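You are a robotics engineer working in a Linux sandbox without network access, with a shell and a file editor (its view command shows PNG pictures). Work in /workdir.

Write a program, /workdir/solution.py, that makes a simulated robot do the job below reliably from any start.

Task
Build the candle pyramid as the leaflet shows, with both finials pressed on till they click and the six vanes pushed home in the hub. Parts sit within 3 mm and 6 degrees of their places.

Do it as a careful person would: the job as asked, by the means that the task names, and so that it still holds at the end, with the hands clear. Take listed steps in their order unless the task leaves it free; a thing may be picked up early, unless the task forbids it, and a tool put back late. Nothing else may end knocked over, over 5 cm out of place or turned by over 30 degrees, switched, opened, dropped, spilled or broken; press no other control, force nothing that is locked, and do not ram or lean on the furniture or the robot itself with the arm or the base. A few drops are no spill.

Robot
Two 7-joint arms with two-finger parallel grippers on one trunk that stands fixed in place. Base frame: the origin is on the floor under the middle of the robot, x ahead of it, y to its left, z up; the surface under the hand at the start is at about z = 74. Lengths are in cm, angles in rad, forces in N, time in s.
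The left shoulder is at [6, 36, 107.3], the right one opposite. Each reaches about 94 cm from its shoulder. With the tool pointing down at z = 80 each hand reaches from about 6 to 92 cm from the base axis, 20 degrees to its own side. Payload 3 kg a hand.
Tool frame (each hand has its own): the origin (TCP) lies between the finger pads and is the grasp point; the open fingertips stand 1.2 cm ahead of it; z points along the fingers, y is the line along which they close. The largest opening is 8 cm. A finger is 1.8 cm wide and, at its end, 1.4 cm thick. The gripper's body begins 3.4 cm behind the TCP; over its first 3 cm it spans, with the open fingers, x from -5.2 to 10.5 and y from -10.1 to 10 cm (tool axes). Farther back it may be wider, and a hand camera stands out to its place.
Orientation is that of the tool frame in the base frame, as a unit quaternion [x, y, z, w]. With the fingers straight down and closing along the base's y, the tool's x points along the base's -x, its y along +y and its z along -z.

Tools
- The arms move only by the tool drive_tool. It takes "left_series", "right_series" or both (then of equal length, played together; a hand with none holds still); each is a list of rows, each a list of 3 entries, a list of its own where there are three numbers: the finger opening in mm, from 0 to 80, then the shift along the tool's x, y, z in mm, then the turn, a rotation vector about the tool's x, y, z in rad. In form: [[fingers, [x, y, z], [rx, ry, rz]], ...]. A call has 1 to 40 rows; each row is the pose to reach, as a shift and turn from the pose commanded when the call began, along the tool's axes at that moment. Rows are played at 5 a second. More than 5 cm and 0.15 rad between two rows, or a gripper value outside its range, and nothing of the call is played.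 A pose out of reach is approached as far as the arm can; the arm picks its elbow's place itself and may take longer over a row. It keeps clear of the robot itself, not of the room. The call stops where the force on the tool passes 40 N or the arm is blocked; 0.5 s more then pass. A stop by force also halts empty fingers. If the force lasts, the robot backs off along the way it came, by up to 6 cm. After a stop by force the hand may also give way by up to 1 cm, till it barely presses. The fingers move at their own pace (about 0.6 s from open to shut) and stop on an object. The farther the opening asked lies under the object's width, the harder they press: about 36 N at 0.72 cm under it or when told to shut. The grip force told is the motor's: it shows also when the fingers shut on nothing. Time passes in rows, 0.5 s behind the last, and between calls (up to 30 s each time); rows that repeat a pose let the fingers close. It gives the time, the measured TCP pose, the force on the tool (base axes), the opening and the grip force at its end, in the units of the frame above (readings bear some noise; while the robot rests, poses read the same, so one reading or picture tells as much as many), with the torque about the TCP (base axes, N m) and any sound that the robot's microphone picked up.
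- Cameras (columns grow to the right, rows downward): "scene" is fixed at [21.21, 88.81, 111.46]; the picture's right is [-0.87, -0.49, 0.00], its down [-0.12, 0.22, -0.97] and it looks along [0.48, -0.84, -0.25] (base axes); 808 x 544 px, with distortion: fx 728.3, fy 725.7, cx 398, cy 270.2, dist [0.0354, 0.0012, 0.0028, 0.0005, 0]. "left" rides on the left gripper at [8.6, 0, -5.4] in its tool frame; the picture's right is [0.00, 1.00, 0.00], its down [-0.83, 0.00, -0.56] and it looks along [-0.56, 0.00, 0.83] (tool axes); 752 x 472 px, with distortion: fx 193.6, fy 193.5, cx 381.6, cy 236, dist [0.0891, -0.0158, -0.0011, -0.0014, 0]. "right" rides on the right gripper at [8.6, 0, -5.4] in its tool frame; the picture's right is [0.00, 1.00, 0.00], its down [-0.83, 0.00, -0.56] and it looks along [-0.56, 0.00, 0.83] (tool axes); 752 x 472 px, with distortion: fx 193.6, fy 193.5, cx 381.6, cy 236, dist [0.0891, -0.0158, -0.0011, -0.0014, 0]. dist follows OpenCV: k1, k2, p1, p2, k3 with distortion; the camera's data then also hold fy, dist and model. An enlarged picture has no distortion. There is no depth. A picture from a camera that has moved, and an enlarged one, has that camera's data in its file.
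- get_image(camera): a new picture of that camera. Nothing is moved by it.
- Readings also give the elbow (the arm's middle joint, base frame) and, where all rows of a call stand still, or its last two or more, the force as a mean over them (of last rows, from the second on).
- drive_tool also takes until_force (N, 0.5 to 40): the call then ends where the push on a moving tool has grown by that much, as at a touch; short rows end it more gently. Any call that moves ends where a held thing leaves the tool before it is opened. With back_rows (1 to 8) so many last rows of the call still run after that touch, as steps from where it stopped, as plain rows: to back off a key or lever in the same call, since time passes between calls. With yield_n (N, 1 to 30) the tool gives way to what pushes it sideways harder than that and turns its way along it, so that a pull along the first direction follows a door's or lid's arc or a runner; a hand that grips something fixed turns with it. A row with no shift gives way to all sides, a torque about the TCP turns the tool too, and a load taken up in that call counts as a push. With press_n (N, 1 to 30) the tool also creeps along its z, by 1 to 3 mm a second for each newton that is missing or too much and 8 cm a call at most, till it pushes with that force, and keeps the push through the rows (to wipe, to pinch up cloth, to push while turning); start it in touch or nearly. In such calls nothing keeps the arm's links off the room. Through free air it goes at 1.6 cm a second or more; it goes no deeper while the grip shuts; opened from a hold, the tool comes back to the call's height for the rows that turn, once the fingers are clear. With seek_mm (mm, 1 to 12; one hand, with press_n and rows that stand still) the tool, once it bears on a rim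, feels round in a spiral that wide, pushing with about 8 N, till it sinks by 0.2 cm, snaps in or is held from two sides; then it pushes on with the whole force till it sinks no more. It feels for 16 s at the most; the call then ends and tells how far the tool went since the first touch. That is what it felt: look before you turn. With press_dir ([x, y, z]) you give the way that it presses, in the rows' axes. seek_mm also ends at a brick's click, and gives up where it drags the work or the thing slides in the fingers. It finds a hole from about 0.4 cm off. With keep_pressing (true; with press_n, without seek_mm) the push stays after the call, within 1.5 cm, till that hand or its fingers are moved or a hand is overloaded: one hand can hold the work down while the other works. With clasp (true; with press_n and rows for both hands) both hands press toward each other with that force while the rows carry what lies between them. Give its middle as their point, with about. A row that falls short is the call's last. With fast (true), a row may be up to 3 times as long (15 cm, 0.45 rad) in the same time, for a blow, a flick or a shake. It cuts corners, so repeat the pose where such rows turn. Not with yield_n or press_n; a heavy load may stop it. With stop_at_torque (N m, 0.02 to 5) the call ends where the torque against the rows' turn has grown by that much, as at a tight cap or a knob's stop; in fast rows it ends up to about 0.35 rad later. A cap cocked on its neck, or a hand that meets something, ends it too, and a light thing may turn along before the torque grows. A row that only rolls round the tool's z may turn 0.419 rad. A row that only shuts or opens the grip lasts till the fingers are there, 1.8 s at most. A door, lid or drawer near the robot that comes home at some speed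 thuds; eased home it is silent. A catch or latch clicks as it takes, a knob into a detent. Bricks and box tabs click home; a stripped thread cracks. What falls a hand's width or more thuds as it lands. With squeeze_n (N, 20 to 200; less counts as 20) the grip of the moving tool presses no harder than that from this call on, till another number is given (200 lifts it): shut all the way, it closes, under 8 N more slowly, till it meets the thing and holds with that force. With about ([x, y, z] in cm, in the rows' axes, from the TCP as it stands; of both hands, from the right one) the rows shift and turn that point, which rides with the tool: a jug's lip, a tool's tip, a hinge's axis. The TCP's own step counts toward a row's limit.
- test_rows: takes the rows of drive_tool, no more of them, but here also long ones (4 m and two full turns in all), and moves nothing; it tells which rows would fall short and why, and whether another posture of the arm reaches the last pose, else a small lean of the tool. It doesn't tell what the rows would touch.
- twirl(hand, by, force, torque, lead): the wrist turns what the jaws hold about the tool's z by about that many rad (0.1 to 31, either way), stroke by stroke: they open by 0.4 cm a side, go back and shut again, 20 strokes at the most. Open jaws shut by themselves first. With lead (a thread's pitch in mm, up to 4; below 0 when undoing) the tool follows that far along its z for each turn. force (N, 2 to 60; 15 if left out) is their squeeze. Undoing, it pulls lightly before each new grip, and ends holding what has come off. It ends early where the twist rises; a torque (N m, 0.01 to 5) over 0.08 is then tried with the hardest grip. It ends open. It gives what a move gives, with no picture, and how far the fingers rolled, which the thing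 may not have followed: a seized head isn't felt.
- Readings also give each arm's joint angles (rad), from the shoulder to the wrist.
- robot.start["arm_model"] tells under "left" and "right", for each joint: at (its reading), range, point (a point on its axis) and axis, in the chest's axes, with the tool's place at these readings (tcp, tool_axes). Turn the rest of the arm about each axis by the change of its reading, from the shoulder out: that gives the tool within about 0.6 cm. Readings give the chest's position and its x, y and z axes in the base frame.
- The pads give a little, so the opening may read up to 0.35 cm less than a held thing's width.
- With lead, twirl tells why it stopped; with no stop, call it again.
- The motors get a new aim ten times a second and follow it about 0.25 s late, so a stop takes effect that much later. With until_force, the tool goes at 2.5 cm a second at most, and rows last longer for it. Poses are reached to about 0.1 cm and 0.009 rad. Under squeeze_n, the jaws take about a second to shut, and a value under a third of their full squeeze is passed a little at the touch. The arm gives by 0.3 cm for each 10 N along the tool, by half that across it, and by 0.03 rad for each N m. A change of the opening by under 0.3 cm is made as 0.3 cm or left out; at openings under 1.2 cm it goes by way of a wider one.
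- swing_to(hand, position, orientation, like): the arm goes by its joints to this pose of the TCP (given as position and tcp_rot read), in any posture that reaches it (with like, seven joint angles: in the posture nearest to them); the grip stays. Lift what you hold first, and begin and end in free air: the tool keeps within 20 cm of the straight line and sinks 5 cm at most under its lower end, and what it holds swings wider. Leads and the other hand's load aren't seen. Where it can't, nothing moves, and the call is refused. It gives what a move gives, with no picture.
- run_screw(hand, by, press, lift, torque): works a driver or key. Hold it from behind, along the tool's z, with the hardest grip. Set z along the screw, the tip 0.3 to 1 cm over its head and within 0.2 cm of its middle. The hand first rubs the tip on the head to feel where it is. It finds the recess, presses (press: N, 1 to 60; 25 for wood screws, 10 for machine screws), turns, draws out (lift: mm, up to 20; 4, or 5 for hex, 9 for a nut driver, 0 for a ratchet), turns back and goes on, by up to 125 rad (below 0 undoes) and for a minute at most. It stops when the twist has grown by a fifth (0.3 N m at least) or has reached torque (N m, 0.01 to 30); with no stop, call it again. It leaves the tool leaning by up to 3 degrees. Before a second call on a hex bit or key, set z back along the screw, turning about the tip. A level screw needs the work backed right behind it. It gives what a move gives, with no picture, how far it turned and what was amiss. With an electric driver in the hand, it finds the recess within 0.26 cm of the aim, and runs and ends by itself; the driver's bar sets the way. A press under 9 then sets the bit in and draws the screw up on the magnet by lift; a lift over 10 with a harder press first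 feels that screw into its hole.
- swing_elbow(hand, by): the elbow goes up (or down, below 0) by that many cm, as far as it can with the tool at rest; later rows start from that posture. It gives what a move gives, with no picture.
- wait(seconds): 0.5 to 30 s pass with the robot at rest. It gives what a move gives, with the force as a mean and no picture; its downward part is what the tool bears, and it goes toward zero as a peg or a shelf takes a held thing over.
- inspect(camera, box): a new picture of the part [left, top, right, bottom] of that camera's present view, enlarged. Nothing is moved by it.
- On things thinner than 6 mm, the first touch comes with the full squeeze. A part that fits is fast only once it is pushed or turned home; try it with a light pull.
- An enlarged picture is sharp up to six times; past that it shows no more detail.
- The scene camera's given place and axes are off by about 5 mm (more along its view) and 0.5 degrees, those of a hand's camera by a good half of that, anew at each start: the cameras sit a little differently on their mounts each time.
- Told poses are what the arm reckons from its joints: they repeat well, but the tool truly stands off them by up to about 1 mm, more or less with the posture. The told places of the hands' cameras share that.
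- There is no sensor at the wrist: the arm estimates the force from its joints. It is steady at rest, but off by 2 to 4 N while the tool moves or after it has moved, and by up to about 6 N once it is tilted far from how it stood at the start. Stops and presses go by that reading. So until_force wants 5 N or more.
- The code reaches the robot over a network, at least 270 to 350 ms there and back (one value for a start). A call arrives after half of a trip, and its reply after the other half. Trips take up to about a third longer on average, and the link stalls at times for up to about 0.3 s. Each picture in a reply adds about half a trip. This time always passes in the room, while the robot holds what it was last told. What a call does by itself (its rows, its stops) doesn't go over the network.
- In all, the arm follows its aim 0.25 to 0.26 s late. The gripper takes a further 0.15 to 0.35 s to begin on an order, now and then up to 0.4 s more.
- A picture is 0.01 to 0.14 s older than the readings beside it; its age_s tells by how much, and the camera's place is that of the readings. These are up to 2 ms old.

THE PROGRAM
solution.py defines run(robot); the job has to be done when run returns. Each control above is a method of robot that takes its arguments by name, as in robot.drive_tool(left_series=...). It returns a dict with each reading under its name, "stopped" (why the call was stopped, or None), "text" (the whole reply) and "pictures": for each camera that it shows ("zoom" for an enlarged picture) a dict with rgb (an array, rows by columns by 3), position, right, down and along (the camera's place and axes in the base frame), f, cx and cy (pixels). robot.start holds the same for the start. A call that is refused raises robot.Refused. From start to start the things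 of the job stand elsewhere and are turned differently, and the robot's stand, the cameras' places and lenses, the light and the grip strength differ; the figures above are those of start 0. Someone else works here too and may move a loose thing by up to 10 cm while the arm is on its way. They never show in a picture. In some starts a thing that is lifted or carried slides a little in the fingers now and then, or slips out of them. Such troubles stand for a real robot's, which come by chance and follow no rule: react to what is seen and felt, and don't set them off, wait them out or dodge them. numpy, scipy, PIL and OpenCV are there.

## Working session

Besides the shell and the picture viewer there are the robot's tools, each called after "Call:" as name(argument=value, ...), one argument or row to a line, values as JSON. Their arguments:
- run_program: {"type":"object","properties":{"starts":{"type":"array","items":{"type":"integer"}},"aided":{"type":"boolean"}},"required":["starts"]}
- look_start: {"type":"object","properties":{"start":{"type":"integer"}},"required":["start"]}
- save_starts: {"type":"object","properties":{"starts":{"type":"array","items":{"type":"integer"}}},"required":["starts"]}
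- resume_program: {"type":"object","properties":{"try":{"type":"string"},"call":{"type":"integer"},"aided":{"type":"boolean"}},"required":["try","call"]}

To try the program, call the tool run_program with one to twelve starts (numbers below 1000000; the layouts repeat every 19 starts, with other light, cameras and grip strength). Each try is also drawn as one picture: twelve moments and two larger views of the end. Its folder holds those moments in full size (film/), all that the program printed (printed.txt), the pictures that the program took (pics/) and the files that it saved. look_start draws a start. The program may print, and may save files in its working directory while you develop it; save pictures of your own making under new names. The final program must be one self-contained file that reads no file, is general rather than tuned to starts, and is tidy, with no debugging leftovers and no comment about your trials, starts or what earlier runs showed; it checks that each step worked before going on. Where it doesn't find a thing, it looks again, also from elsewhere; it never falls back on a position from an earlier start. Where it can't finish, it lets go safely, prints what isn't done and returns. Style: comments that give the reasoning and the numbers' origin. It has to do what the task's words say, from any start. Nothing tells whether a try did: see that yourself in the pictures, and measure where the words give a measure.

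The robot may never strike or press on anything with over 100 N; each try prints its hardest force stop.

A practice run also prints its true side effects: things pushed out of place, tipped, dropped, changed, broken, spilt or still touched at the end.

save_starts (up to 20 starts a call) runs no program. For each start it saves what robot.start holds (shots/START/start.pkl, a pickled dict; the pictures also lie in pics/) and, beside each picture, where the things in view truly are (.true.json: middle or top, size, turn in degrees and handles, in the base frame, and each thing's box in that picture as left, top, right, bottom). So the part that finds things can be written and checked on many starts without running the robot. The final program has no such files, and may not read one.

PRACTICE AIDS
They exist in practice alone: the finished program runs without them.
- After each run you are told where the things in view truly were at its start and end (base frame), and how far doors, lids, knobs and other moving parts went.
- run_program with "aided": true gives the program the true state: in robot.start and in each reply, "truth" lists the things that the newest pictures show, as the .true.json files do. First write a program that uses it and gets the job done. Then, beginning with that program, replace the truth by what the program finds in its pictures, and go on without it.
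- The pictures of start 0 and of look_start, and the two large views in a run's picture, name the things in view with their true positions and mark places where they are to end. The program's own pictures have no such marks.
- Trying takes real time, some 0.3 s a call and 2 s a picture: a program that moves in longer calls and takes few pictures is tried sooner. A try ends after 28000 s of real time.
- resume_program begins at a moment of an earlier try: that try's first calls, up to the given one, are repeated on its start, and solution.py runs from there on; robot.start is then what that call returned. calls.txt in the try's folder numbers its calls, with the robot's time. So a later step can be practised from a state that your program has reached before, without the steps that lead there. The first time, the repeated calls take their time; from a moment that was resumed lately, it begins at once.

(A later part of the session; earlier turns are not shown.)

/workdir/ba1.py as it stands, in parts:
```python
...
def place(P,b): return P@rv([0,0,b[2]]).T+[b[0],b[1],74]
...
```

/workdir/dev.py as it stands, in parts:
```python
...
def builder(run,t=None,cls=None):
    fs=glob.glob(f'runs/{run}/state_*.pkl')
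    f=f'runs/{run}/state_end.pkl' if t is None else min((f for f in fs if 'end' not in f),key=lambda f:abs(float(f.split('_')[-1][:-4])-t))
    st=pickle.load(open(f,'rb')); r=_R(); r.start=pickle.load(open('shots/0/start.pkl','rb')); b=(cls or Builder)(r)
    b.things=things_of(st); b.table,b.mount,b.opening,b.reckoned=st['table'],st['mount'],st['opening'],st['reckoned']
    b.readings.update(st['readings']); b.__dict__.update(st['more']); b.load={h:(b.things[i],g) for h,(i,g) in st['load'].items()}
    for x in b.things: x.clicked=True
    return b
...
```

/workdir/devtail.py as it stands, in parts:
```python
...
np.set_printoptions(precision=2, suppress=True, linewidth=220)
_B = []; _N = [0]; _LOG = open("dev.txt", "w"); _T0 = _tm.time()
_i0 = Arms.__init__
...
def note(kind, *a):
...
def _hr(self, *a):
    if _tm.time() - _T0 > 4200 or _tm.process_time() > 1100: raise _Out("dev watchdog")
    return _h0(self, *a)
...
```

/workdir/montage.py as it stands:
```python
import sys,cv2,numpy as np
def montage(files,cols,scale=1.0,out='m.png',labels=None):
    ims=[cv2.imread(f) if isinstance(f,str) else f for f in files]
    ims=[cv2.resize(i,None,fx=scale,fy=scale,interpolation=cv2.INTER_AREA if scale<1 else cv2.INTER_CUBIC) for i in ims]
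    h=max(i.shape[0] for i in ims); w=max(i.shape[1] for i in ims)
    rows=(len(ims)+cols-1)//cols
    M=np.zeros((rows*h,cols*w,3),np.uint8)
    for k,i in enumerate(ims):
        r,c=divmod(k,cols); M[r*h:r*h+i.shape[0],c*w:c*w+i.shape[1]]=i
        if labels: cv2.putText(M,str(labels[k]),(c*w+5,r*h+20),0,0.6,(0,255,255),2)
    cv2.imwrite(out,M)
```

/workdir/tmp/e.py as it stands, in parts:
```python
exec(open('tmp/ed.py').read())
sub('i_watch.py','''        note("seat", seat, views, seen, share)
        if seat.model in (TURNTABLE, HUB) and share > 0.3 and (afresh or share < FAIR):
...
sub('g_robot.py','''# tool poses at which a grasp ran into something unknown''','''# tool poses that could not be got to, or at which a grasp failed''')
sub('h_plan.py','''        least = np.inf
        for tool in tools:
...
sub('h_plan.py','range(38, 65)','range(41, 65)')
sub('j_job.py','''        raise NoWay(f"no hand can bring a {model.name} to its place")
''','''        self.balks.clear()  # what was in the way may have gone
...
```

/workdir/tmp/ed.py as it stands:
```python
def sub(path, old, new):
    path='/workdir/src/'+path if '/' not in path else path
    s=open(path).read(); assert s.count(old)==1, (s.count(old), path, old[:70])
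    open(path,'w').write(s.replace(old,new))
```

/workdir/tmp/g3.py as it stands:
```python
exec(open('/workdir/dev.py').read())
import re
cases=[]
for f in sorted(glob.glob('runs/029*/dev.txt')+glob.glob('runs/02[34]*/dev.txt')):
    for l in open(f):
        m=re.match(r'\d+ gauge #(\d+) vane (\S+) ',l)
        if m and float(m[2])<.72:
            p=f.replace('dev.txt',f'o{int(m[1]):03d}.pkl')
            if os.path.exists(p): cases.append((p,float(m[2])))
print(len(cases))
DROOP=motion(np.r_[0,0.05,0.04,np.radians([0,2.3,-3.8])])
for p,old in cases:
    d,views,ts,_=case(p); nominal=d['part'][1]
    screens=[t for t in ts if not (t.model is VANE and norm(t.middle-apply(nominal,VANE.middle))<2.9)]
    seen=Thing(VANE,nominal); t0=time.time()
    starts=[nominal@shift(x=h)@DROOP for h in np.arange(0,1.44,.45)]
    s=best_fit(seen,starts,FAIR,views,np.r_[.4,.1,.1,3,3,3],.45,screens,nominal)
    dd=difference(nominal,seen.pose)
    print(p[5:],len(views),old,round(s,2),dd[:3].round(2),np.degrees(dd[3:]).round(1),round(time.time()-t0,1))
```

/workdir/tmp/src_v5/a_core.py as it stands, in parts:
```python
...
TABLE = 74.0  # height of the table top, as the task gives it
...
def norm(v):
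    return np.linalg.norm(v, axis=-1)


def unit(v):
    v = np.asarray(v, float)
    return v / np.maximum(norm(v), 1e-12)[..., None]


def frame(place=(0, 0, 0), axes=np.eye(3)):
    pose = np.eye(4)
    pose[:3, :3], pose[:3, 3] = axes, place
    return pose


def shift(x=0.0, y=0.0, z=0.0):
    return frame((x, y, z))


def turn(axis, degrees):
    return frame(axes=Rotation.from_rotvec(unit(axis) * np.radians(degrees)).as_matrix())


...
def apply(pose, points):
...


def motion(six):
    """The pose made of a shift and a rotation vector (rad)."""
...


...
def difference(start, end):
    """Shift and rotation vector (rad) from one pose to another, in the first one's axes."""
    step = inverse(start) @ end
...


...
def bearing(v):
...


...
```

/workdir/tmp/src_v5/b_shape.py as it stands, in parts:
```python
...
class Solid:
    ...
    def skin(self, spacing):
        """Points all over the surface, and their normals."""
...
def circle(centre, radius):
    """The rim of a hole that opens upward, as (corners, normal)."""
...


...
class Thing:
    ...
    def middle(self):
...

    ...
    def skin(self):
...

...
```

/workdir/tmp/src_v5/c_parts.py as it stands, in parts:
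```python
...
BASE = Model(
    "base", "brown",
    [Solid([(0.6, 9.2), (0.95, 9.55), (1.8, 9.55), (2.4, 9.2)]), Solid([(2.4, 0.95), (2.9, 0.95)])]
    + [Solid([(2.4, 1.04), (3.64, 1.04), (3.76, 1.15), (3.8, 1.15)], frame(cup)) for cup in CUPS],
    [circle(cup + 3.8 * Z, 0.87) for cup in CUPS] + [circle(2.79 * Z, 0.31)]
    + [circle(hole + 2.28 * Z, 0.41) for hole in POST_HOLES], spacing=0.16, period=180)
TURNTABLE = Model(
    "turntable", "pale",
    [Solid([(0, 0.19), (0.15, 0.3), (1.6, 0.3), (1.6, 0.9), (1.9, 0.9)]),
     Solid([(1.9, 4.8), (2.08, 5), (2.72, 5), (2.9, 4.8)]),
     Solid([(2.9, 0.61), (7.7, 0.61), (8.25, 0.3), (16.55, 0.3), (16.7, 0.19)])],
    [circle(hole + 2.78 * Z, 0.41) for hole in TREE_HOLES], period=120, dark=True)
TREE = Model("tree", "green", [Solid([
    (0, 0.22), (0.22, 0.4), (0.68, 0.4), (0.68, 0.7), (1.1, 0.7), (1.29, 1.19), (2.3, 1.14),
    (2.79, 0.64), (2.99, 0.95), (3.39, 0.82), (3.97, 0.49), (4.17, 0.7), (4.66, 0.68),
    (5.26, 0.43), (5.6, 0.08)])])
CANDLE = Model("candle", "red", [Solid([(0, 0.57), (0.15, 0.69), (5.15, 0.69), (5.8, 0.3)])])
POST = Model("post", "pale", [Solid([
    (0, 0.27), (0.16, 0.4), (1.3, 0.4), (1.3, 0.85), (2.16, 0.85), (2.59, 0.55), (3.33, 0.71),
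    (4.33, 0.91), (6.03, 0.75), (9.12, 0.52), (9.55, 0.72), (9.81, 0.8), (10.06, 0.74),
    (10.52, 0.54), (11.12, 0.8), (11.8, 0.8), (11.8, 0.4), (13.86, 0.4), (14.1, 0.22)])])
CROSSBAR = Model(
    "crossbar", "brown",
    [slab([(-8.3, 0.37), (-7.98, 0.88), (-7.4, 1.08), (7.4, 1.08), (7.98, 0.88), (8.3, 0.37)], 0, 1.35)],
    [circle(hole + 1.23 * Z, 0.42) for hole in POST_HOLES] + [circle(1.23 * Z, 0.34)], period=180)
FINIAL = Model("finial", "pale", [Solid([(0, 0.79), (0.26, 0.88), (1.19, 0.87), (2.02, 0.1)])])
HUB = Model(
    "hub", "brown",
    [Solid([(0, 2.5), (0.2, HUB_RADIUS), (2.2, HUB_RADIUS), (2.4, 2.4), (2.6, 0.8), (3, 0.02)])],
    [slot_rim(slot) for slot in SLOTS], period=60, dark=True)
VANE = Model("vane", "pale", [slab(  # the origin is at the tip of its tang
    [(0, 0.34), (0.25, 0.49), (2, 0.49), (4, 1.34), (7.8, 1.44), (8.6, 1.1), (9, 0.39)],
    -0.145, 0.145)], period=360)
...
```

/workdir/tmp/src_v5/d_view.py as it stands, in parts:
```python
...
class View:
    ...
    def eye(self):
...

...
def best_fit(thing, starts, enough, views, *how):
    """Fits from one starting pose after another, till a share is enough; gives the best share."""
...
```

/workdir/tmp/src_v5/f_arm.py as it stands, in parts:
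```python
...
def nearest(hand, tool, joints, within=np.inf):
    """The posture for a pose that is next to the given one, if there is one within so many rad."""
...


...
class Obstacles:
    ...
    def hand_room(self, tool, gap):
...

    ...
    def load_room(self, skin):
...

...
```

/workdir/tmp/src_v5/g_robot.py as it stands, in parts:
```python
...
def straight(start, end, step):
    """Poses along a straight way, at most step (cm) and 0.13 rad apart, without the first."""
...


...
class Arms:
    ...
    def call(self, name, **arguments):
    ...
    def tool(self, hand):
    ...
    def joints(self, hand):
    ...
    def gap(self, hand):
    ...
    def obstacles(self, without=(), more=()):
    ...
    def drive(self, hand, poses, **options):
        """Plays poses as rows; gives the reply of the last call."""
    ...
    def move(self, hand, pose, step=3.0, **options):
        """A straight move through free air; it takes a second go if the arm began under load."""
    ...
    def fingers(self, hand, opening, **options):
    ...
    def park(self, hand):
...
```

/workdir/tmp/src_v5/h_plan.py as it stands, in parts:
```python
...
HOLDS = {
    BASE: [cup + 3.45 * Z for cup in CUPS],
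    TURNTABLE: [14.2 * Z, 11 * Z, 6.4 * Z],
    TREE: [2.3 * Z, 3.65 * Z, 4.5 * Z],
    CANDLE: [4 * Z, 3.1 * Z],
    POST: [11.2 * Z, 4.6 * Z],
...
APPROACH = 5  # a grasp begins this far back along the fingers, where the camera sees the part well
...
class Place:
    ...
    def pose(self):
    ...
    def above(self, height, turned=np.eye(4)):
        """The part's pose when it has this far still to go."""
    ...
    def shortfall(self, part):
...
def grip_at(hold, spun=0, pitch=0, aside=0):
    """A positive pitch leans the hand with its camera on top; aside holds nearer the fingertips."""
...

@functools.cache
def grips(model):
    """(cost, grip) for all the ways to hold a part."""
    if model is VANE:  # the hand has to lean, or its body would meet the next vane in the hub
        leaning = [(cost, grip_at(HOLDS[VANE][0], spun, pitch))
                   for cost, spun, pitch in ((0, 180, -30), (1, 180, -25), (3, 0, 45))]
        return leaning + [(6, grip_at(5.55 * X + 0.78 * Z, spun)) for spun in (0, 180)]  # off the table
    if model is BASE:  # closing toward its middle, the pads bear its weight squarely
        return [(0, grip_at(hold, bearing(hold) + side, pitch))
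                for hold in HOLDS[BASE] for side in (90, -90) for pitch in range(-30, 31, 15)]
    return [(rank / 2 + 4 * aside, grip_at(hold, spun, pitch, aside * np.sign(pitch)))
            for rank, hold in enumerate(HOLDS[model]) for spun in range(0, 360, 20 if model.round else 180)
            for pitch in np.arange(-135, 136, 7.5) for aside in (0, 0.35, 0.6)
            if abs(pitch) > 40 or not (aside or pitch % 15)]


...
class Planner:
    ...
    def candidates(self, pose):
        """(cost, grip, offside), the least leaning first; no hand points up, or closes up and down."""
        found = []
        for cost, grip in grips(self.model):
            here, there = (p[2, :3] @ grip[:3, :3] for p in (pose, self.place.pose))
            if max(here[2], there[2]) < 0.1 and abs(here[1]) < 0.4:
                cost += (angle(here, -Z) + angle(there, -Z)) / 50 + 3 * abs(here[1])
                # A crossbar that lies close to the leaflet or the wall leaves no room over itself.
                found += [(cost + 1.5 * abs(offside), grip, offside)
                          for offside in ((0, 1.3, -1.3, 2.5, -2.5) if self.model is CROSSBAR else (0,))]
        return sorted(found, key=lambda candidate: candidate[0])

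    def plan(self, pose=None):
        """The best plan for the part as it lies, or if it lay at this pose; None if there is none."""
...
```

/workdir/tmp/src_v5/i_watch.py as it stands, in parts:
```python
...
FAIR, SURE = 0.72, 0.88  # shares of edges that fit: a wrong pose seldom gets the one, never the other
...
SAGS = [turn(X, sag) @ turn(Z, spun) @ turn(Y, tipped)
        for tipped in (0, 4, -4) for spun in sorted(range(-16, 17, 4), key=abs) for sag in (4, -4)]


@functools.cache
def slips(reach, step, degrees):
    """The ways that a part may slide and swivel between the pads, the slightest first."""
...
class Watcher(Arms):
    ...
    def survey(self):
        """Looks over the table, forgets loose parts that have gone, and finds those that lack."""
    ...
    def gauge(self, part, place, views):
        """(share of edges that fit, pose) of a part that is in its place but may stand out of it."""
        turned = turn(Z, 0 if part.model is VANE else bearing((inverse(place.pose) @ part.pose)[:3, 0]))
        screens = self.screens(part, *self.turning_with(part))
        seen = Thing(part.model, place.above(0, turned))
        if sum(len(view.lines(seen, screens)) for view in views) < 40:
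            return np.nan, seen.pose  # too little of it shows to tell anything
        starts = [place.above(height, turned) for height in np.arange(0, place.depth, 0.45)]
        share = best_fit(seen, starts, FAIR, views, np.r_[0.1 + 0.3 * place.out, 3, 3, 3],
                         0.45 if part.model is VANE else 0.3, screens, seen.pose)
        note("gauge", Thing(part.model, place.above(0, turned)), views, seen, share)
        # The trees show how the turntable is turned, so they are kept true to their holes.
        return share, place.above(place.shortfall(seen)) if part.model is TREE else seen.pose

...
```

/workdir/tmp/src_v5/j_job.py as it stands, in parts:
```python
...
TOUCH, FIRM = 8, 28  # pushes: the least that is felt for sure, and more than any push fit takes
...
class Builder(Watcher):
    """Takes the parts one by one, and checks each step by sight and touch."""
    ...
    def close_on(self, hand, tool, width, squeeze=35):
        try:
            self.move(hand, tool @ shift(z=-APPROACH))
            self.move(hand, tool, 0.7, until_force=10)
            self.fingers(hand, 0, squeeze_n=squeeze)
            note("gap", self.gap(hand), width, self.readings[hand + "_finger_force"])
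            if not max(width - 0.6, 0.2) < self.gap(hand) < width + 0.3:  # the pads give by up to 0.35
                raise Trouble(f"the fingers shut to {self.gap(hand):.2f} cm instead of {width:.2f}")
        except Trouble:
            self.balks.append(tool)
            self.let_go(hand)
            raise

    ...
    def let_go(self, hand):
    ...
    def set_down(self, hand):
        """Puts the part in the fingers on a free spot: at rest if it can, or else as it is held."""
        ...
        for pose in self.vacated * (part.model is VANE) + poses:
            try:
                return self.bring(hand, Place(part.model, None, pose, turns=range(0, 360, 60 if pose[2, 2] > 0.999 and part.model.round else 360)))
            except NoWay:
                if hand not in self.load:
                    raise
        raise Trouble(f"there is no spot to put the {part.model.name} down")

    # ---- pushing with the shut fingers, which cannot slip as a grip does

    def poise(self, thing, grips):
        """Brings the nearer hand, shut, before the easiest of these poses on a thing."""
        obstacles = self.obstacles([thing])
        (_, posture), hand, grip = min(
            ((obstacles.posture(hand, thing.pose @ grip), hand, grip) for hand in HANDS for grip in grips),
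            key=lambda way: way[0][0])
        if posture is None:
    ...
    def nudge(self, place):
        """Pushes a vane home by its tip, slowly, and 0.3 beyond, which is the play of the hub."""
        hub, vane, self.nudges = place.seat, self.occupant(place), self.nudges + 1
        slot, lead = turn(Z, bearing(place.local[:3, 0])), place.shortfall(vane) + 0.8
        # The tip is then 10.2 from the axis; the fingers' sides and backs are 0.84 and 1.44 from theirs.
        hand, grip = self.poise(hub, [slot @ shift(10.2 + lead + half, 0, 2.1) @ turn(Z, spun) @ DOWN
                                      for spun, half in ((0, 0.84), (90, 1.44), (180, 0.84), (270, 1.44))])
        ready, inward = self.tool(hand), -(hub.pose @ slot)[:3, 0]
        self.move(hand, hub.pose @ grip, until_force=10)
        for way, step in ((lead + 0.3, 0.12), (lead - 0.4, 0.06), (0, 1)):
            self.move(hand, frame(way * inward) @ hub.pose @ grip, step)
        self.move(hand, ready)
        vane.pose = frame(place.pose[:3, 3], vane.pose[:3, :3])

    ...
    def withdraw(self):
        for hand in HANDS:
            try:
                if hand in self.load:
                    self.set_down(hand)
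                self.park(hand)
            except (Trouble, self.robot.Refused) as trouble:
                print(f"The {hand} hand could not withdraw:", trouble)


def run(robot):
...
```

```bash
cd /workdir; for r in "020_start1 177" "020_start6 276" "029_start33 911" "020_start8 532"; do set -- $r; echo == $1; awk -v t=$2 '$1>=t-25 && $1<=t+1' runs/$1/dev.txt | tail -6 | cut -c1-170;  awk -v t=$2 '$2>=t-14 && $2<=t+0.6 {printf "%s %s; ", $2, $4}' runs/$1/calls.txt; echo; done; grep -E "plan hub" runs/029_start33/dev.txt
```

```text
== 020_start1
152 plan turntable [75.3 49.6 82.4] 2.5 cpu18 left [ 0.   0.  14.5] pitch -0  
163 look #12 turntable 0.88 [-0.14  0.03 -0.1 ] [ 0.4 -0.6 -1.7]
169 gap 0.58 0.60 41.70
170 load #13 turntable 0.89 [ 0.06 -0.01  0.06] [ 0.1 -0.3 -0.2]
172 STOP drive_tool drive<move<travel<bring<carry stopped in row 2 (left hand): the held thing left the tool; the commanded p [-1.  0. -2.] [-1.  0. -0.]
177 SETBACK the turntable has slipped out of the fingers
163.4 drive_tool; 163.7 inspect; 165.2 drive_tool; 166.8 drive_tool; 168.7 drive_tool; 170.1 drive_tool; 170.5 inspect; 172.3 drive_tool; 175.4 swing_to; 177.4 drive_tool; 
== 020_start6
269 look #40 tree 0.90 [-0.01  0.03 -0.03] [-0.2  0.1 -0. ]
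275 gap 1.22 1.40 25.80
276 STOP drive_tool drive<move<lift<take<carry stopped in row 3 (left hand): the held thing left the tool; the commanded p [ 1.  2. -2.] [-0.  1.  1.]
276 SETBACK the tree has slipped out of the fingers
262.7 drive_tool; 264.9 drive_tool; 268.0 swing_to; 269.4 drive_tool; 269.8 inspect; 271.1 drive_tool; 272.9 drive_tool; 274.7 drive_tool; 276.3 drive_tool; 276.6 inspect; 
== 029_start33
887 align turntable 0.14
887 plan hub [ 80.9 -19.2  75.5] 4.2 cpu176 right [-0.  -0.   2.1] pitch -0  
900 look #171 hub 1.00 [-0.17  0.2  -0.02] [-0.1 -0.   0.9]
906 gap 5.34 5.40 24.10
908 load #172 hub 0.92 [-0.02 -0.    0.01] [ 0.  -0.2 -0.2]
911 SETBACK the hub has slipped out of the fingers
897.9 swing_to; 900.0 drive_tool; 900.3 inspect; 901.6 drive_tool; 904.5 drive_tool; 906.4 drive_tool; 907.8 drive_tool; 908.2 inspect; 910.8 swing_to; 
== 020_start8
519 look #98 crossbar 0.86 [-0.02 -0.14 -0.04] [-0.1  1.  -0.1]
525 gap 2.13 2.16 35.80
526 load #99 crossbar 0.55 [-0.97  0.02  0.5 ] [-0.2 -1.1 -0.1]
532 seat #100 base 0.98 [-0.02  0.06  0.02] [ 0.1 -0.   0. ]
532 load #101 crossbar 0.42 [0.06 0.01 0.  ] [ 0.1 -0.2 -0.1]
532 SETBACK the crossbar is not as it was in the fingers
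519.0 drive_tool; 519.4 inspect; 521.0 drive_tool; 522.6 drive_tool; 524.8 drive_tool; 526.4 drive_tool; 526.7 inspect; 528.9 drive_tool; 531.9 swing_to; 532.2 inspect; 
887 plan hub [ 80.9 -19.2  75.5] 4.2 cpu176 right [-0.  -0.   2.1] pitch -0  
992 plan hub [ 73.8 -14.   75.5] 3.4 cpu196 right [-0.   0.   2.1] pitch -0  
```

```bash
cd /workdir; export OMP_NUM_THREADS=1; cat > tmp/e30.py <<'E'
exec(open('tmp/ed.py').read())
# A
sub('i_watch.py','''        for tipped in (0, 4, -4) for spun in sorted(range(-16, 17, 4), key=abs) for sag in (4, -4)]
''','''        for tipped in (0, 4, -4) for spun in sorted(range(-16, 17, 4), key=abs) for sag in (4, -4)]

# A vane hangs in the play of its slot (cm, rad), and by more when it stands out of it.
DROOPS = [motion(share * np.array([0, 0.05, 0.04, 0, 0.04, -0.065])) for share in (1, 1.9, 3, 0)]
''')
sub('i_watch.py','''        starts = [place.above(height, turned) for height in np.arange(0, place.depth, 0.45)]
        share = best_fit(seen, starts, FAIR, views, np.r_[0.1 + 0.3 * place.out, 3, 3, 3],
                         0.45 if part.model is VANE else 0.3, screens, seen.pose)
''','''        droops, enough, reach = (DROOPS, SURE, 0.45) if part.model is VANE else ([np.eye(4)], FAIR, 0.3)
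        starts = [place.above(height, turned) @ droop
                  for droop in droops for height in np.arange(0, place.depth, 0.45)]
        spread = np.r_[0.1 + 0.3 * place.out, 3, 3, 3]
        share = best_fit(seen, starts, enough, views, spread, reach, screens, seen.pose)
''')
# B
sub('j_job.py','''        slot, lead = turn(Z, bearing(place.local[:3, 0])), place.shortfall(vane) + 0.8
''','''        slot = turn(Z, bearing(place.local[:3, 0]))
        lead = place.depth + 0.4  # the fingers come down clear of it, however far it stands out
''')
# C
sub('j_job.py','''            self.move(hand, tool @ shift(z=-APPROACH))
            self.move(hand, tool, 0.7, until_force=10)
''','''            self.move(hand, tool @ shift(z=-APPROACH))
            self.drive(hand, straight(self.tool(hand), tool, 0.7), until_force=10)
            if norm(difference(self.tool(hand), tool)[:3]) > 0.5:
                # A finger has met something, most likely a close neighbour: it takes less room then.
                self.move(hand, tool @ shift(z=-2.5))
                self.fingers(hand, min(self.opening[hand], width + 0.35))
                self.move(hand, tool, 0.4, until_force=10)
''')
# D
sub('h_plan.py','''    if model is VANE:  # the hand has to lean, or its body would meet the next vane in the hub
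        leaning = [(cost, grip_at(HOLDS[VANE][0], spun, pitch))
                   for cost, spun, pitch in ((0, 180, -30), (1, 180, -25), (3, 0, 45))]
        return leaning + [(6, grip_at(5.55 * X + 0.78 * Z, spun)) for spun in (0, 180)]  # off the table
''','''    if model is VANE:
        # Off the table, the lowest corner of the fingertips has to end 0.12 under the vane's middle.
        flat = [(6 + abs(pitch) / 10 + abs(x - 5.55), spun, pitch,
                 x * X + (0.9 * 2 ** 0.5 * np.cos(np.radians(abs(pitch) - 45)) - 0.12) * Z)
                for x in (5.55, 7, 4.6) for spun in (0, 180) for pitch in range(-45, 46, 15)]
        return SLOT_GRIPS + [(cost, grip_at(hold, spun, pitch)) for cost, spun, pitch, hold in flat]
''')
sub('h_plan.py','''@functools.cache
def grips(model):''','''# To fit a vane, the hand has to lean: so its body passes the next vane, and its camera sees the slot.
SLOT_GRIPS = [(cost, grip_at(HOLDS[VANE][0], 180, pitch)) for cost, pitch in ((0, -30), (1, -25), (2, -37))]


@functools.cache
def grips(model):''')
sub('h_plan.py','''        for cost, grip in grips(self.model):
            here''','''        for cost, grip in SLOT_GRIPS if self.model is VANE and self.place.seat else grips(self.model):
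            here''')
# F
sub('j_job.py','''            try:
                if hand in self.load:
                    self.set_down(hand)
                self.park(hand)
            except (Trouble, self.robot.Refused) as trouble:
                print(f"The {hand} hand could not withdraw:", trouble)
''','''            for way in (self.set_down, self.lower, self.park):
                try:
                    if (hand in self.load) != (way == self.park):
                        way(hand)
                except Exception as trouble:
                    print(f"The {hand} hand has trouble to withdraw:", trouble)
''')
sub('j_job.py','''    # ---- pushing with the shut fingers''','''    def lower(self, hand):
        """The last way to get rid of a part: it goes down till it touches, and is let go there."""
        drop = self.load[hand][0].skin[:, 2].min() - TABLE
        self.drive(hand, straight(self.tool(hand), shift(z=-drop) @ self.tool(hand), 0.5), until_force=TOUCH)
        self.let_go(hand)

    # ---- pushing with the shut fingers''')
E
python3 tmp/e30.py; bash build.sh; sed -i 's/    starts=\[nominal@shift(x=h)@DROOP for h in np.arange(0,1.44,.45)\]/    starts=[nominal@shift(x=h)@D for D in DROOPS for h in np.arange(0,1.44,.45)]/; s/starts,FAIR/starts,SURE/' tmp/g3.py; python3 tmp/g3.py | awk '$4<0.88'
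```

```text
38
023_start14/o229.pkl 3 0.55 0.81 [0.5  0.1  0.07] [-0.7  7.1 -7.1] 1.6
023_start16/o281.pkl 3 0.55 0.85 [-0.03  0.05  0.03] [-0.3  2.7 -3.7] 1.3
029_start30/o291.pkl 3 0.51 0.83 [-0.01  0.07  0.03] [ 0.2  3.6 -1.4] 1.4
029_start33/o293.pkl 3 0.21 0.87 [0.29 0.07 0.06] [ 1.1  3.1 -7.3] 1.5
029_start33/o315.pkl 3 0.25 0.84 [0.3  0.08 0.05] [ 1.5  3.3 -7.1] 1.5
029_start33/o316.pkl 3 0.12 0.12 [-0.08  0.04  0.07] [ 4.2  2.6 -5.3] 1.5
029_start33/o381.pkl 3 0.22 0.23 [0.13 0.04 0.09] [ 0.1  2.5 -2.6] 1.7
029_start38/o339.pkl 3 0.37 0.86 [0.48 0.1  0.02] [ 0.7  6.3 -6.6] 1.2
029_start38/o387.pkl 3 0.18 0.14 [0.2  0.06 0.06] [-1.3  2.6 -2.6] 1.1
```

```bash
cd /workdir; python3 -c "
import cv2,numpy as np
ims=[cv2.resize(cv2.imread('runs/029_start38/film/'+f)[140:330,350:540],None,fx=3,fy=3,interpolation=cv2.INTER_CUBIC) for f in ('10_1682s.png','11_1894s.png')]
cv2.imwrite('tmp/m.jpg',np.hstack(ims))"
```

```text
(no output)
```

View /workdir/tmp/m.jpg

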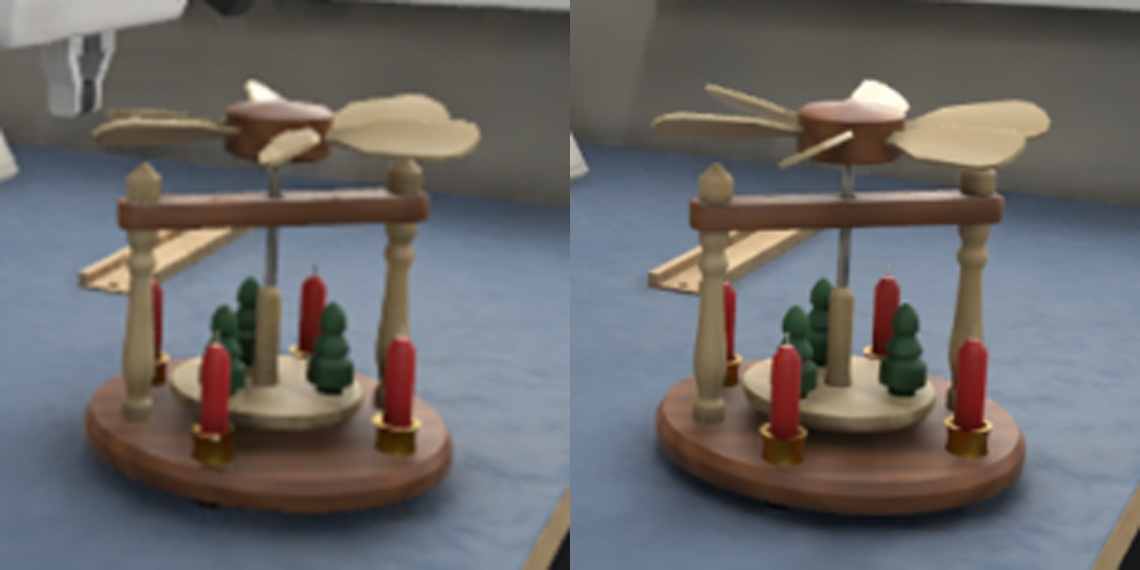

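```bash
cd /workdir; export OMP_NUM_THREADS=1; python3 - <<'E'
exec(open('tmp/ed.py').read())
sub('j_job.py','shift(10.2 + lead + half, 0, 2.1)','shift(10.2 + lead + half, 0, 1.9)')
sub('/workdir/devtail.py','_tm.time() - _T0 > 4200 or _tm.process_time() > 1100','_tm.time() - _T0 > _LIM[0] or _tm.process_time() > _LIM[1]')
sub('/workdir/devtail.py','_B = []; _N','_LIM = [4200, 1100]; _B = []; _N')
E
cat > tmp/drop.py <<'E'

_LIM[:] = 9000, 2200
_P = {BASE: .3, TURNTABLE: .4, TREE: .3, CANDLE: .4, POST: .5, CROSSBAR: .7, FINIAL: .5, HUB: .6, VANE: .45}
_G = {}
_t0 = Builder.take
def _truth(b, name):
    return [(np.round(t.get("centre", t.get("top")), 1).tolist(), t.get("yaw"), t.get("tilt")) for t in b.readings.get("truth", []) if name in t["name"].lower() and "rack" not in t["name"] and "rail" not in t["name"]]
def _take(self, plan):
    rng = _G.setdefault("rng", np.random.default_rng(int(abs(sum(self.robot.start["left_position"]) * 1e3 + self.robot.start["pictures"]["left"]["f"] * 100))))
    if not _t0(self, plan): return False
    model, hand = plan.part.model, plan.hand
    if _G.get("last") is model and _G.get("fit") == sum(t.seat is not None for t in self.things) or rng.random() > _P[model]: return True
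    _G["last"], _G["fit"] = model, sum(t.seat is not None for t in self.things)
    obs = self.obstacles([plan.part]); start = self.tool(hand)
    for _ in range(30):
        h = rng.uniform(0, 8) if model is not BASE else rng.uniform(0, 2); toward = unit((plan.place.pose[:3, 3] - start[:3, 3]) * (1, 1, 0))
        up = shift(z=h) @ start
        goal = frame(h * rng.uniform(0, .7) * toward + rng.normal(0, .4, 3) * (1, 1, 0)) @ up @ turn(Y, rng.normal(0, 12 if model is not BASE else 2))
        if obs.hand_room(goal, self.gap(hand) + 1) > .3 and obs.load_room(apply(goal @ self.load[hand][1], model.skin)) > .2 and nearest(hand, goal, self.joints(hand), .8) is not None: break
    else: return True
    self.move(hand, up); self.move(hand, goal)
    thing, _ = self.load.pop(hand); self.things.remove(thing); self.errand = None
    self.fingers(hand, self.gap(hand) + 1); self.call("wait", seconds=2)
    note("DROP", model.name, round(h, 1), thing.middle.round(1))
    self.survey()
    return False
Builder.take = _take
E
bash build.sh tmp/drop.py; cp -r src tmp/src_v6
```

```text
(no output)
```

Call:
run_program(
  starts=[20,22,26,28],
  aided=true,
)

```text
start 20: the program ran to its end; ended at 1549 s after 583 calls; force stops 0; side effects: none; picture: runs/030_start20/film.png
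truly, at the start (base frame, cm): candle pyramid base middle [79.4, 6.4, 75.9], turned -9.0 degrees; pyramid turntable middle [75.3, 49.6, 82.3], turned -24.0 degrees; little green tree middle [60.4, 13.9, 76.8], turned 136.0 degrees; little green tree middle [77.7, 40.0, 76.8], turned -60.0 degrees; little green tree middle [64.2, 46.9, 76.8], turned 73.0 degrees; red candle middle [66.4, 38.0, 77.7], turned -90.0 degrees; red candle middle [66.4, 33.0, 77.7], turned -90.0 degrees; red candle middle [66.4, 28.0, 77.7], turned -90.0 degrees; red candle middle [66.4, 23.0, 77.7], turned -90.0 degrees; pale pyramid post middle [83.5, 35.0, 82.5], turned -90.0 degrees; pale pyramid post middle [83.5, 40.0, 82.5], turned -90.0 degrees; pyramid crossbar middle [81.6, -36.8, 74.7], turned -100.0 degrees; fan hub middle [77.6, -14.6, 75.2], turned -87.0 degrees; fan vane middle [68.3, -13.0, 75.4], turned 0.0 degrees; fan vane middle [68.3, -18.0, 75.4], turned 0.0 degrees; fan vane middle [68.3, -23.0, 75.4], turned 0.0 degrees
truly, at the end (base frame, cm): candle pyramid base middle [49.0, -1.0, 75.9], turned 0.0 degrees; pyramid turntable middle [49.0, -1.0, 83.6], turned -63.0 degrees; little green tree middle [51.8, -2.7, 80.2], turned -16.0 degrees; little green tree middle [49.2, 2.3, 80.2], turned -135.0 degrees; little green tree middle [61.8, 38.6, 75.0], turned -55.0 degrees; red candle middle [66.4, 38.0, 77.7], turned -90.0 degrees; red candle middle [66.4, 33.0, 77.7], turned -90.0 degrees; red candle middle [66.4, 28.0, 77.7], turned -90.0 degrees; red candle middle [66.4, 23.0, 77.7], turned -90.0 degrees; pale pyramid post middle [83.5, 35.0, 82.5], turned -90.0 degrees; pale pyramid post middle [83.5, 40.0, 82.5], turned -90.0 degrees; pyramid crossbar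 middle [81.6, -36.8, 74.7], turned -100.0 degrees; fan hub middle [77.6, -14.6, 75.2], turned -87.0 degrees; fan vane middle [68.3, -13.0, 75.4], turned 0.0 degrees; fan vane middle [68.3, -18.0, 75.4], turned 0.0 degrees; fan vane middle [68.3, -23.0, 75.4], turned 0.0 degrees
Setback: the left hand fell short: stopped in row 7 (left hand): the force on the tool changed by as much as was asked; the commanded pose now lies on the row's line, as far along as the tool got
Setback: the left hand fell short: stopped in row 7 (left hand): the force on the tool changed by as much as was asked; the commanded pose now lies on the row's line, as far along as the tool got
Setback: no hand can bring a tree to its place
Setback: the left hand fell short: stopped in row 7 (left hand): the force on the tool changed by as much as was asked; the commanded pose now lies on the row's line, as far along as the tool got
Setback: the left hand fell short: stopped in row 7 (left hand): the force on the tool changed by as much as was asked; the commanded pose now lies on the row's line, as far along as the tool got
Setback: no hand can bring a tree to its place
Setback: the left hand fell short: stopped in row 7 (left hand): the force on the tool changed by as much as was asked; the commanded pose now lies on the row's line, as far along as the tool got
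Setback: the left hand fell short: stopped in row 7 (left hand): the force on the tool changed by as much as was asked; the commanded pose now lies on the row's line, as far along as the tool got
Setback: no hand can bring a tree to its place
Setback: the left hand fell short: stopped in row 7 (left hand): the force on the tool changed by as much as was asked; the commanded pose now lies on the row's line, as far along as the tool got
Setback: the left hand fell short: stopped in row 7 (left hand): the force on the tool changed by as much as was asked; the commanded pose now lies on the row's line, as far along as the tool got
Not done: 1 x tree, 4 x candle, 2 x post, 1 x crossbar, 2 x finial, 1 x hub, 6 x vane

start 22: the program ran to its end; ended at 1024 s after 383 calls; force stops 0; side effects: none; picture: runs/030_start22/film.png
truly, at the start (base frame, cm): candle pyramid base middle [51.7, -0.5, 75.9], turned -133.0 degrees; pyramid turntable middle [73.4, 8.0, 82.3], turned 54.0 degrees; little green tree middle [48.9, 37.9, 76.8], turned -50.0 degrees; little green tree middle [84.4, 12.5, 76.8], turned -140.0 degrees; little green tree middle [81.1, 38.1, 76.8], turned -103.0 degrees; red candle middle [56.4, 33.0, 77.7], turned -90.0 degrees; red candle middle [56.4, 28.0, 77.7], turned -90.0 degrees; red candle middle [56.4, 23.0, 77.7], turned -90.0 degrees; red candle middle [56.4, 18.0, 77.7], turned -90.0 degrees; pale pyramid post middle [73.5, 30.0, 82.5], turned -90.0 degrees; pale pyramid post middle [73.5, 35.0, 82.5], turned -90.0 degrees; pyramid crossbar middle [72.7, -29.5, 74.7], turned 169.0 degrees; fan hub middle [77.9, -17.7, 75.2], turned -70.0 degrees; fan vane middle [58.3, -18.0, 75.4], turned 0.0 degrees; fan vane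 middle [58.3, -23.0, 75.4], turned 0.0 degrees; fan vane middle [58.3, -28.0, 75.4], turned 0.0 degrees
truly, at the end (base frame, cm): candle pyramid base middle [47.1, -1.0, 75.9], turned -100.0 degrees; pyramid turntable middle [47.1, -1.0, 83.6], turned 18.0 degrees; little green tree middle [49.3, 1.5, 80.2], turned -130.0 degrees; little green tree middle [43.8, -0.3, 80.2], turned 47.0 degrees; little green tree middle [83.3, 32.0, 75.0], turned -179.0 degrees; red candle middle [56.4, 33.0, 77.7], turned -90.0 degrees; red candle middle [56.4, 28.0, 77.7], turned -90.0 degrees; red candle middle [56.4, 23.0, 77.7], turned -90.0 degrees; red candle middle [56.4, 18.0, 77.7], turned -90.0 degrees; pale pyramid post middle [73.5, 30.0, 82.5], turned -90.0 degrees; pale pyramid post middle [73.5, 35.0, 82.5], turned -90.0 degrees; pyramid crossbar middle [72.7, -29.5, 74.7], turned 169.0 degrees; fan hub middle [77.9, -17.7, 75.2], turned -70.0 degrees; fan vane middle [58.3, -18.0, 75.4], turned 0.0 degrees; fan vane middle [58.3, -23.0, 75.4], turned 0.0 degrees; fan vane middle [58.3, -28.0, 75.4], turned 0.0 degrees
Setback: no hand can bring a tree to its place
Setback: no hand can bring a tree to its place
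Setback: no hand can bring a tree to its place
Setback: no hand can bring a tree to its place
Setback: no hand can bring a tree to its place
Setback: no hand can bring a tree to its place
Not done: 1 x tree, 4 x candle, 2 x post, 1 x crossbar, 2 x finial, 1 x hub, 6 x vane

start 26: the program ran to its end; ended at 1493 s after 696 calls; force stops 0; side effects: none; picture: runs/030_start26/film.png
truly, at the start (base frame, cm): candle pyramid base middle [71.3, -3.0, 75.9], turned 80.0 degrees; pyramid turntable middle [90.3, -1.3, 82.3], turned 77.0 degrees; little green tree middle [60.0, 25.3, 76.8], turned -108.0 degrees; little green tree middle [68.7, 38.2, 76.8], turned -163.0 degrees; little green tree middle [57.2, 5.6, 76.8], turned -151.0 degrees; red candle middle [66.4, 28.0, 77.7], turned -90.0 degrees; red candle middle [66.4, 23.0, 77.7], turned -90.0 degrees; red candle middle [66.4, 18.0, 77.7], turned -90.0 degrees; red candle middle [66.4, 13.0, 77.7], turned -90.0 degrees; pale pyramid post middle [83.5, 25.0, 82.5], turned -90.0 degrees; pale pyramid post middle [83.5, 30.0, 82.5], turned -90.0 degrees; pyramid crossbar middle [82.9, -49.1, 74.7], turned -102.0 degrees; fan hub middle [79.8, -29.3, 75.2], turned -113.0 degrees; fan vane middle [68.5, -22.4, 75.4], turned 4.0 degrees; fan vane middle [68.3, -28.0, 75.4], turned 0.0 degrees; fan vane middle [68.3, -33.0, 75.4], turned 0.0 degrees
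truly, at the end (base frame, cm): candle pyramid base middle [46.1, -6.1, 75.9], turned 119.0 degrees; pyramid turntable middle [46.1, -6.1, 83.6], turned 180.0 degrees; little green tree middle [43.2, -7.7, 80.2], turned -118.0 degrees; little green tree middle [48.9, -7.7, 80.2], turned 6.0 degrees; little green tree middle [46.1, -2.8, 80.2], turned -161.0 degrees; red candle middle [48.7, 0.9, 79.3], turned -2.0 degrees; red candle middle [53.3, -7.4, 79.3], turned 168.0 degrees; red candle middle [43.5, -13.0, 79.3], turned 116.0 degrees; red candle middle [38.8, -4.7, 79.3], turned 69.0 degrees; pale pyramid post middle [42.6, 0.0, 82.1], turned -150.0 degrees; pale pyramid post middle [49.5, -12.2, 82.2], turned 125.0 degrees; pyramid crossbar middle [46.1, -6.1, 87.6], turned 119.0 degrees; fan hub middle [79.8, -29.3, 75.2], turned -113.0 degrees; fan vane middle [68.5, -22.4, 75.4], turned 4.0 degrees; fan vane middle [68.3, -28.0, 75.4], turned 0.0 degrees; fan vane middle [68.3, -33.0, 75.4], turned 0.0 degrees
Setback: the candle cannot be placed as it is held
Setback: the candle cannot be placed as it is held
Setback: no hand can bring a finial to its place
Setback: no hand can bring a finial to its place
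Setback: no hand can bring a finial to its place
Setback: no hand can bring a finial to its place
Not done: 1 x finial, 1 x hub, 6 x vane

start 28: the program ran to its end; ended at 647 s after 265 calls; force stops 0; side effects: none; picture: runs/030_start28/film.png
truly, at the start (base frame, cm): candle pyramid base middle [70.2, 2.1, 75.9], turned -9.0 degrees; pyramid turntable middle [85.2, 26.6, 82.3], turned 10.0 degrees; little green tree middle [71.6, 45.7, 76.8], turned -143.0 degrees; little green tree middle [50.1, 33.2, 76.8], turned 140.0 degrees; little green tree middle [48.8, 3.2, 76.8], turned 112.0 degrees; red candle middle [56.4, 38.0, 77.7], turned -90.0 degrees; red candle middle [56.4, 33.0, 77.7], turned -90.0 degrees; red candle middle [56.4, 28.0, 77.7], turned -90.0 degrees; red candle middle [56.4, 23.0, 77.7], turned -90.0 degrees; pale pyramid post middle [73.5, 35.0, 82.5], turned -90.0 degrees; pale pyramid post middle [73.5, 40.0, 82.5], turned -90.0 degrees; pyramid crossbar middle [76.5, -32.5, 74.7], turned -86.0 degrees; fan hub middle [69.2, -15.0, 75.2], turned -86.0 degrees; fan vane middle [58.3, -13.0, 75.4], turned 0.0 degrees; fan vane middle [58.3, -18.0, 75.4], turned 0.0 degrees; fan vane middle [58.3, -23.0, 75.4], turned 0.0 degrees
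truly, at the end (base frame, cm): candle pyramid base middle [41.0, 16.1, 75.9], turned -80.0 degrees; pyramid turntable middle [101.7, 19.4, 81.8], turned 13.0 degrees; little green tree middle [71.6, 45.7, 76.8], turned -143.0 degrees; little green tree middle [50.1, 33.2, 76.8], turned 140.0 degrees; little green tree middle [48.8, 3.2, 76.8], turned 112.0 degrees; red candle middle [56.4, 38.0, 77.7], turned -90.0 degrees; red candle middle [56.4, 33.0, 77.7], turned -90.0 degrees; red candle middle [56.4, 28.0, 77.7], turned -90.0 degrees; red candle middle [56.4, 23.0, 77.7], turned -90.0 degrees; pale pyramid post middle [73.5, 35.0, 82.5], turned -90.0 degrees; pale pyramid post middle [73.5, 40.0, 82.5], turned -90.0 degrees; pyramid crossbar middle [76.5, -32.5, 74.7], turned -86.0 degrees; fan hub middle [69.2, -15.0, 75.2], turned -86.0 degrees; fan vane middle [58.3, -13.0, 75.4], turned 0.0 degrees; fan vane middle [58.3, -18.0, 75.4], turned 0.0 degrees; fan vane middle [58.3, -23.0, 75.4], turned 0.0 degrees
Setback: not all the parts have been found
Setback: no turntable is to be seen
Setback: no hand can bring a turntable to its place
Setback: no hand can bring a turntable to its place
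Setback: no hand can bring a turntable to its place
Setback: no hand can bring a turntable to its place
Setback: no hand can bring a turntable to its place
Not done: 1 x turntable, 3 x tree, 4 x candle, 2 x post, 1 x crossbar, 2 x finial, 1 x hub, 6 x vane
```

```bash
cd /workdir; for s in 20 22 26 28; do echo == $s; grep -E "DROP|SETBACK|survey|STOP|seek" runs/030_start$s/dev.txt | cut -c1-110 | head -22; done; grep -A8 DROP runs/030_start20/dev.txt | tail -10 | cut -c1-200
```

```text
== 20
101 survey []
130 DROP base 0.60 [79.2  6.6 78.7]
192 survey []
420 DROP tree 7.70 [62.1 41.6 86.9]
484 survey []
527 STOP drive_tool drive<close_on<take<_take<carry stopped in row 8 (left hand): the force on the tool change
532 STOP drive_tool drive<move<close_on<take<_take stopped in row 7 (left hand): the force on the tool changed
535 SETBACK the left hand fell short: stopped in row 7 (left hand): the force on the tool changed by as much a
596 survey []
639 STOP drive_tool drive<close_on<take<_take<carry stopped in row 8 (left hand): the force on the tool change
644 STOP drive_tool drive<move<close_on<take<_take stopped in row 7 (left hand): the force on the tool changed
647 SETBACK the left hand fell short: stopped in row 7 (left hand): the force on the tool changed by as much a
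708 survey []
708 SETBACK no hand can bring a tree to its place
785 survey []
828 STOP drive_tool drive<close_on<take<_take<carry stopped in row 8 (left hand): the force on the tool change
833 STOP drive_tool drive<move<close_on<take<_take stopped in row 7 (left hand): the force on the tool changed
836 SETBACK the left hand fell short: stopped in row 7 (left hand): the force on the tool changed by as much a
896 survey []
939 STOP drive_tool drive<close_on<take<_take<carry stopped in row 8 (left hand): the force on the tool change
944 STOP drive_tool drive<move<close_on<take<_take stopped in row 7 (left hand): the force on the tool changed
948 SETBACK the left hand fell short: stopped in row 7 (left hand): the force on the tool changed by as much a
== 22
141 survey []
300 DROP tree 3.50 [84.1 11.9 82.8]
383 survey []
470 DROP tree 2.40 [81.1 37.6 81.6]
536 survey []
536 SETBACK no hand can bring a tree to its place
627 survey []
627 SETBACK no hand can bring a tree to its place
720 survey []
720 SETBACK no hand can bring a tree to its place
812 survey []
812 SETBACK no hand can bring a tree to its place
902 survey []
902 SETBACK no hand can bring a tree to its place
994 survey []
994 SETBACK no hand can bring a tree to its place
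== 26
110 survey []
412 DROP candle 5.60 [64.3 15.9 85.7]
473 survey []
610 DROP candle 5.10 [65.8 26.8 85.4]
672 survey []
697 SETBACK the candle cannot be placed as it is held
741 survey []
741 SETBACK the candle cannot be placed as it is held
781 survey []
950 DROP post 6.20 [83.8 29.6 91.3]
1028 survey []
1148 DROP finial 0.30 [ 88.  -18.9  77.8]
1223 survey []
1275 SETBACK no hand can bring a finial to its place
1342 survey []
1342 SETBACK no hand can bring a finial to its place
1413 survey []
1413 SETBACK no hand can bring a finial to its place
1482 survey []
1482 SETBACK no hand can bring a finial to its place
== 28
135 survey [('finial', 1)]
135 SETBACK not all the parts have been found
198 survey []
273 DROP turntable 6.00 [84.4 26.5 90.8]
339 survey [('turntable', 1)]
339 SETBACK no turntable is to be seen
432 survey []
432 SETBACK no hand can bring a turntable to its place
478 survey []
478 SETBACK no hand can bring a turntable to its place
532 survey []
532 SETBACK no hand can bring a turntable to its place
583 survey []
583 SETBACK no hand can bring a turntable to its place
637 survey []
637 SETBACK no hand can bring a turntable to its place
--
420 DROP tree 7.70 [62.1 41.6 86.9]
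484 seat #46 base 0.93 [-0.15 -0.11  0.05] [-0.   0.1 -0.2]
484 gauge #47 turntable 0.84 [ 0.03 -0.    0.06] [ 0.1 -0.1  0.7]
484 gauge #48 tree 0.90 [-0.07  0.01 -0.01] [ 0.5 -0.1  0. ]
484 gauge #49 tree 0.85 [ 0.05 -0.04  0.01] [ 0.4  0.  -0. ]
484 gauge #50 tree 0.08 [-0.01  0.01  0.18] [-0.2 -0.8  0. ]
484 survey []
484 plan tree [61.8 38.6 74.9] 14.8 cpu159 left [0.84 0.3  2.22] pitch -105  -> [51. 20.]
523 look #51 tree 0.88 [-0.03 -0.01  0.05] [ 0.7 -0.1 -0.3]
```

```bash
cd /workdir; export OMP_NUM_THREADS=1; grep "plan tree" runs/030_start20/dev.txt | tail -8 | cut -c1-120;  grep -E "plan (tree)" runs/030_start22/dev.txt | cut -c1-120; awk '$1>=672 && $1<=830 || $1>=1028 && $1<=1100 || $1>=1223 && $1<=1280' runs/030_start26/dev.txt | grep -E "plan|look|SETB|lay|gap" | cut -c1-130; cat > tmp/g4.py <<'E'
exec(open('/workdir/dev.py').read())
ims=[]
for run,name in (('030_start20','tree'),('030_start22','tree'),('030_start26','finial'),('030_start28','turntable')):
    b=builder(run)
    for t in b.things:
        if t.model.name==name and not t.seat: print(run,t.middle,t.pose[:3,2]); c=t.middle; part=t
    im=np.full((400,400,3),255,np.uint8)
    for t in b.things:
        for p in t.skin:
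            u,v=200-(p[1]-c[1])*10,200-(p[0]-c[0])*10
            cv2.circle(im,(int(u),int(v)),1,(0,0,255) if t is part else (int(max(0,200-(p[2]-74)*14)),)*3,-1)
    cv2.line(im,(0,int(200-(b.table[1,0]-c[0])*10)),(400,int(200-(b.table[1,0]-c[0])*10)),(255,0,0))
    ims.append(im); print(b.table.ravel())
cv2.imwrite('tmp/m.jpg',np.vstack([np.hstack(ims[:2]),np.hstack(ims[2:])]))
E
python3 tmp/g4.py
```

```text
484 plan tree [61.8 38.6 74.9] 14.8 cpu159 left [0.84 0.3  2.22] pitch -105  -> [51. 20.]
596 plan tree [61.7 38.6 74.9] 14.7 cpu221 left [0.84 0.3  2.22] pitch 105  -> [51. 20.]
785 plan tree [61.9 38.6 74.9] 14.7 cpu304 left [0.84 0.3  2.22] pitch 105  -> [51. 20.]
896 plan tree [61.9 38.6 74.9] 14.8 cpu364 left [0.84 0.3  2.22] pitch -105  -> [51. 20.]
1085 plan tree [61.9 38.5 74.9] 14.7 cpu438 left [0.84 0.3  2.22] pitch 105  -> [51. 20.]
1194 plan tree [61.9 38.6 74.9] 14.8 cpu496 left [0.84 0.3  2.22] pitch -105  -> [51. 20.]
1383 plan tree [61.9 38.6 74.9] 14.8 cpu573 left [0.84 0.3  2.22] pitch 105  -> [51. 20.]
1494 plan tree [61.9 38.6 74.9] 14.8 cpu631 left [0.84 0.3  2.22] pitch -105  -> [51. 20.]
219 plan tree [48.8 37.8 76.8] 4.0 cpu46 left [-0.01  0.08  3.94] pitch 15  
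266 plan tree [84.3 12.3 76.8] 6.4 cpu56 left [-0.07  0.03  3.94] pitch 15  
383 plan tree [79.  13.6 75. ] 14.1 cpu72 left [0.89 0.   3.73] pitch 75  
428 plan tree [81.  38.  76.7] 7.1 cpu88 left [0.01 0.08 4.79] pitch 15  
672 plan candle [63.2 26.5 74.7] 10.3 cpu132 left [0.89 0.   4.08] pitch 75  
688 look #118 candle 0.64 [-0.68  0.07  0.01] [-0.  -0.1  0.4]
695 gap 1.30 1.38 35.60
697 SETBACK the candle cannot be placed as it is held
741 SETBACK the candle cannot be placed as it is held
800 lay None [0. 1. 7.] [3. 1. 0.]
804 look #137 candle 0.98 [-0.04  0.02 -0.04] [ 0.  -0.3 -0. ]
804 plan candle [52.  22.  74.7] 10.0 cpu154 left [0.89 0.   4.08] pitch 75  
810 look #138 candle 0.99 [0.06 0.02 0.05] [ 0.  -0.1 -0.1]
817 gap 1.28 1.38 36.00
1028 look #171 post 0.85 [ 0.01 -0.03  0.22] [ 0.  -1.5 -0.2]
1028 plan post [76.2 29.7 77.1] 10.7 cpu228 left [ 0.88  0.   11.31] pitch 67  
1043 look #172 post 0.91 [ 0.02 -0.01  0.02] [ 0.  -0.1 -0. ]
1050 gap 1.46 1.60 36.20
1072 plan crossbar [ 82.9 -49.1  74.7] 8.5 cpu232 right [2.8  0.   1.35] pitch -0  
1086 look #182 crossbar 0.97 [0.   0.13 0.02] [-0.5  0.1 -0.4]
1092 gap 2.13 2.16 36.10
1223 look #208 finial 0.67 [-0.52 -0.14  1.36] [-39.8 123.9   9.8]
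1223 plan finial [ 89.4 -29.9  75. ] 9.9 cpu259 right [-0.08  0.    1.69] pitch -15  
1238 look #209 finial 0.97 [-0.01 -0.02 -0.02] [-0.  0. -0.]
1245 gap 1.65 1.75 35.60
1275 SETBACK no hand can bring a finial to its place
030_start20 [61.873 38.546 74.885] [-0.263 -0.938 -0.226]
[ 35. -57. 114.  64.]
030_start22 [83.297 31.897 74.858] [ 0.33  -0.916 -0.227]
[ 24.5 -62.  103.5  59. ]
030_start26 [ 90.615 -20.01   74.709] [ 0.684  0.349 -0.641]
[ 35. -67. 114.  54.]
030_start28 [101.589  19.394  81.651] [ 0.303 -0.206  0.93 ]
[ 24.5 -57.  103.5  64. ]
```

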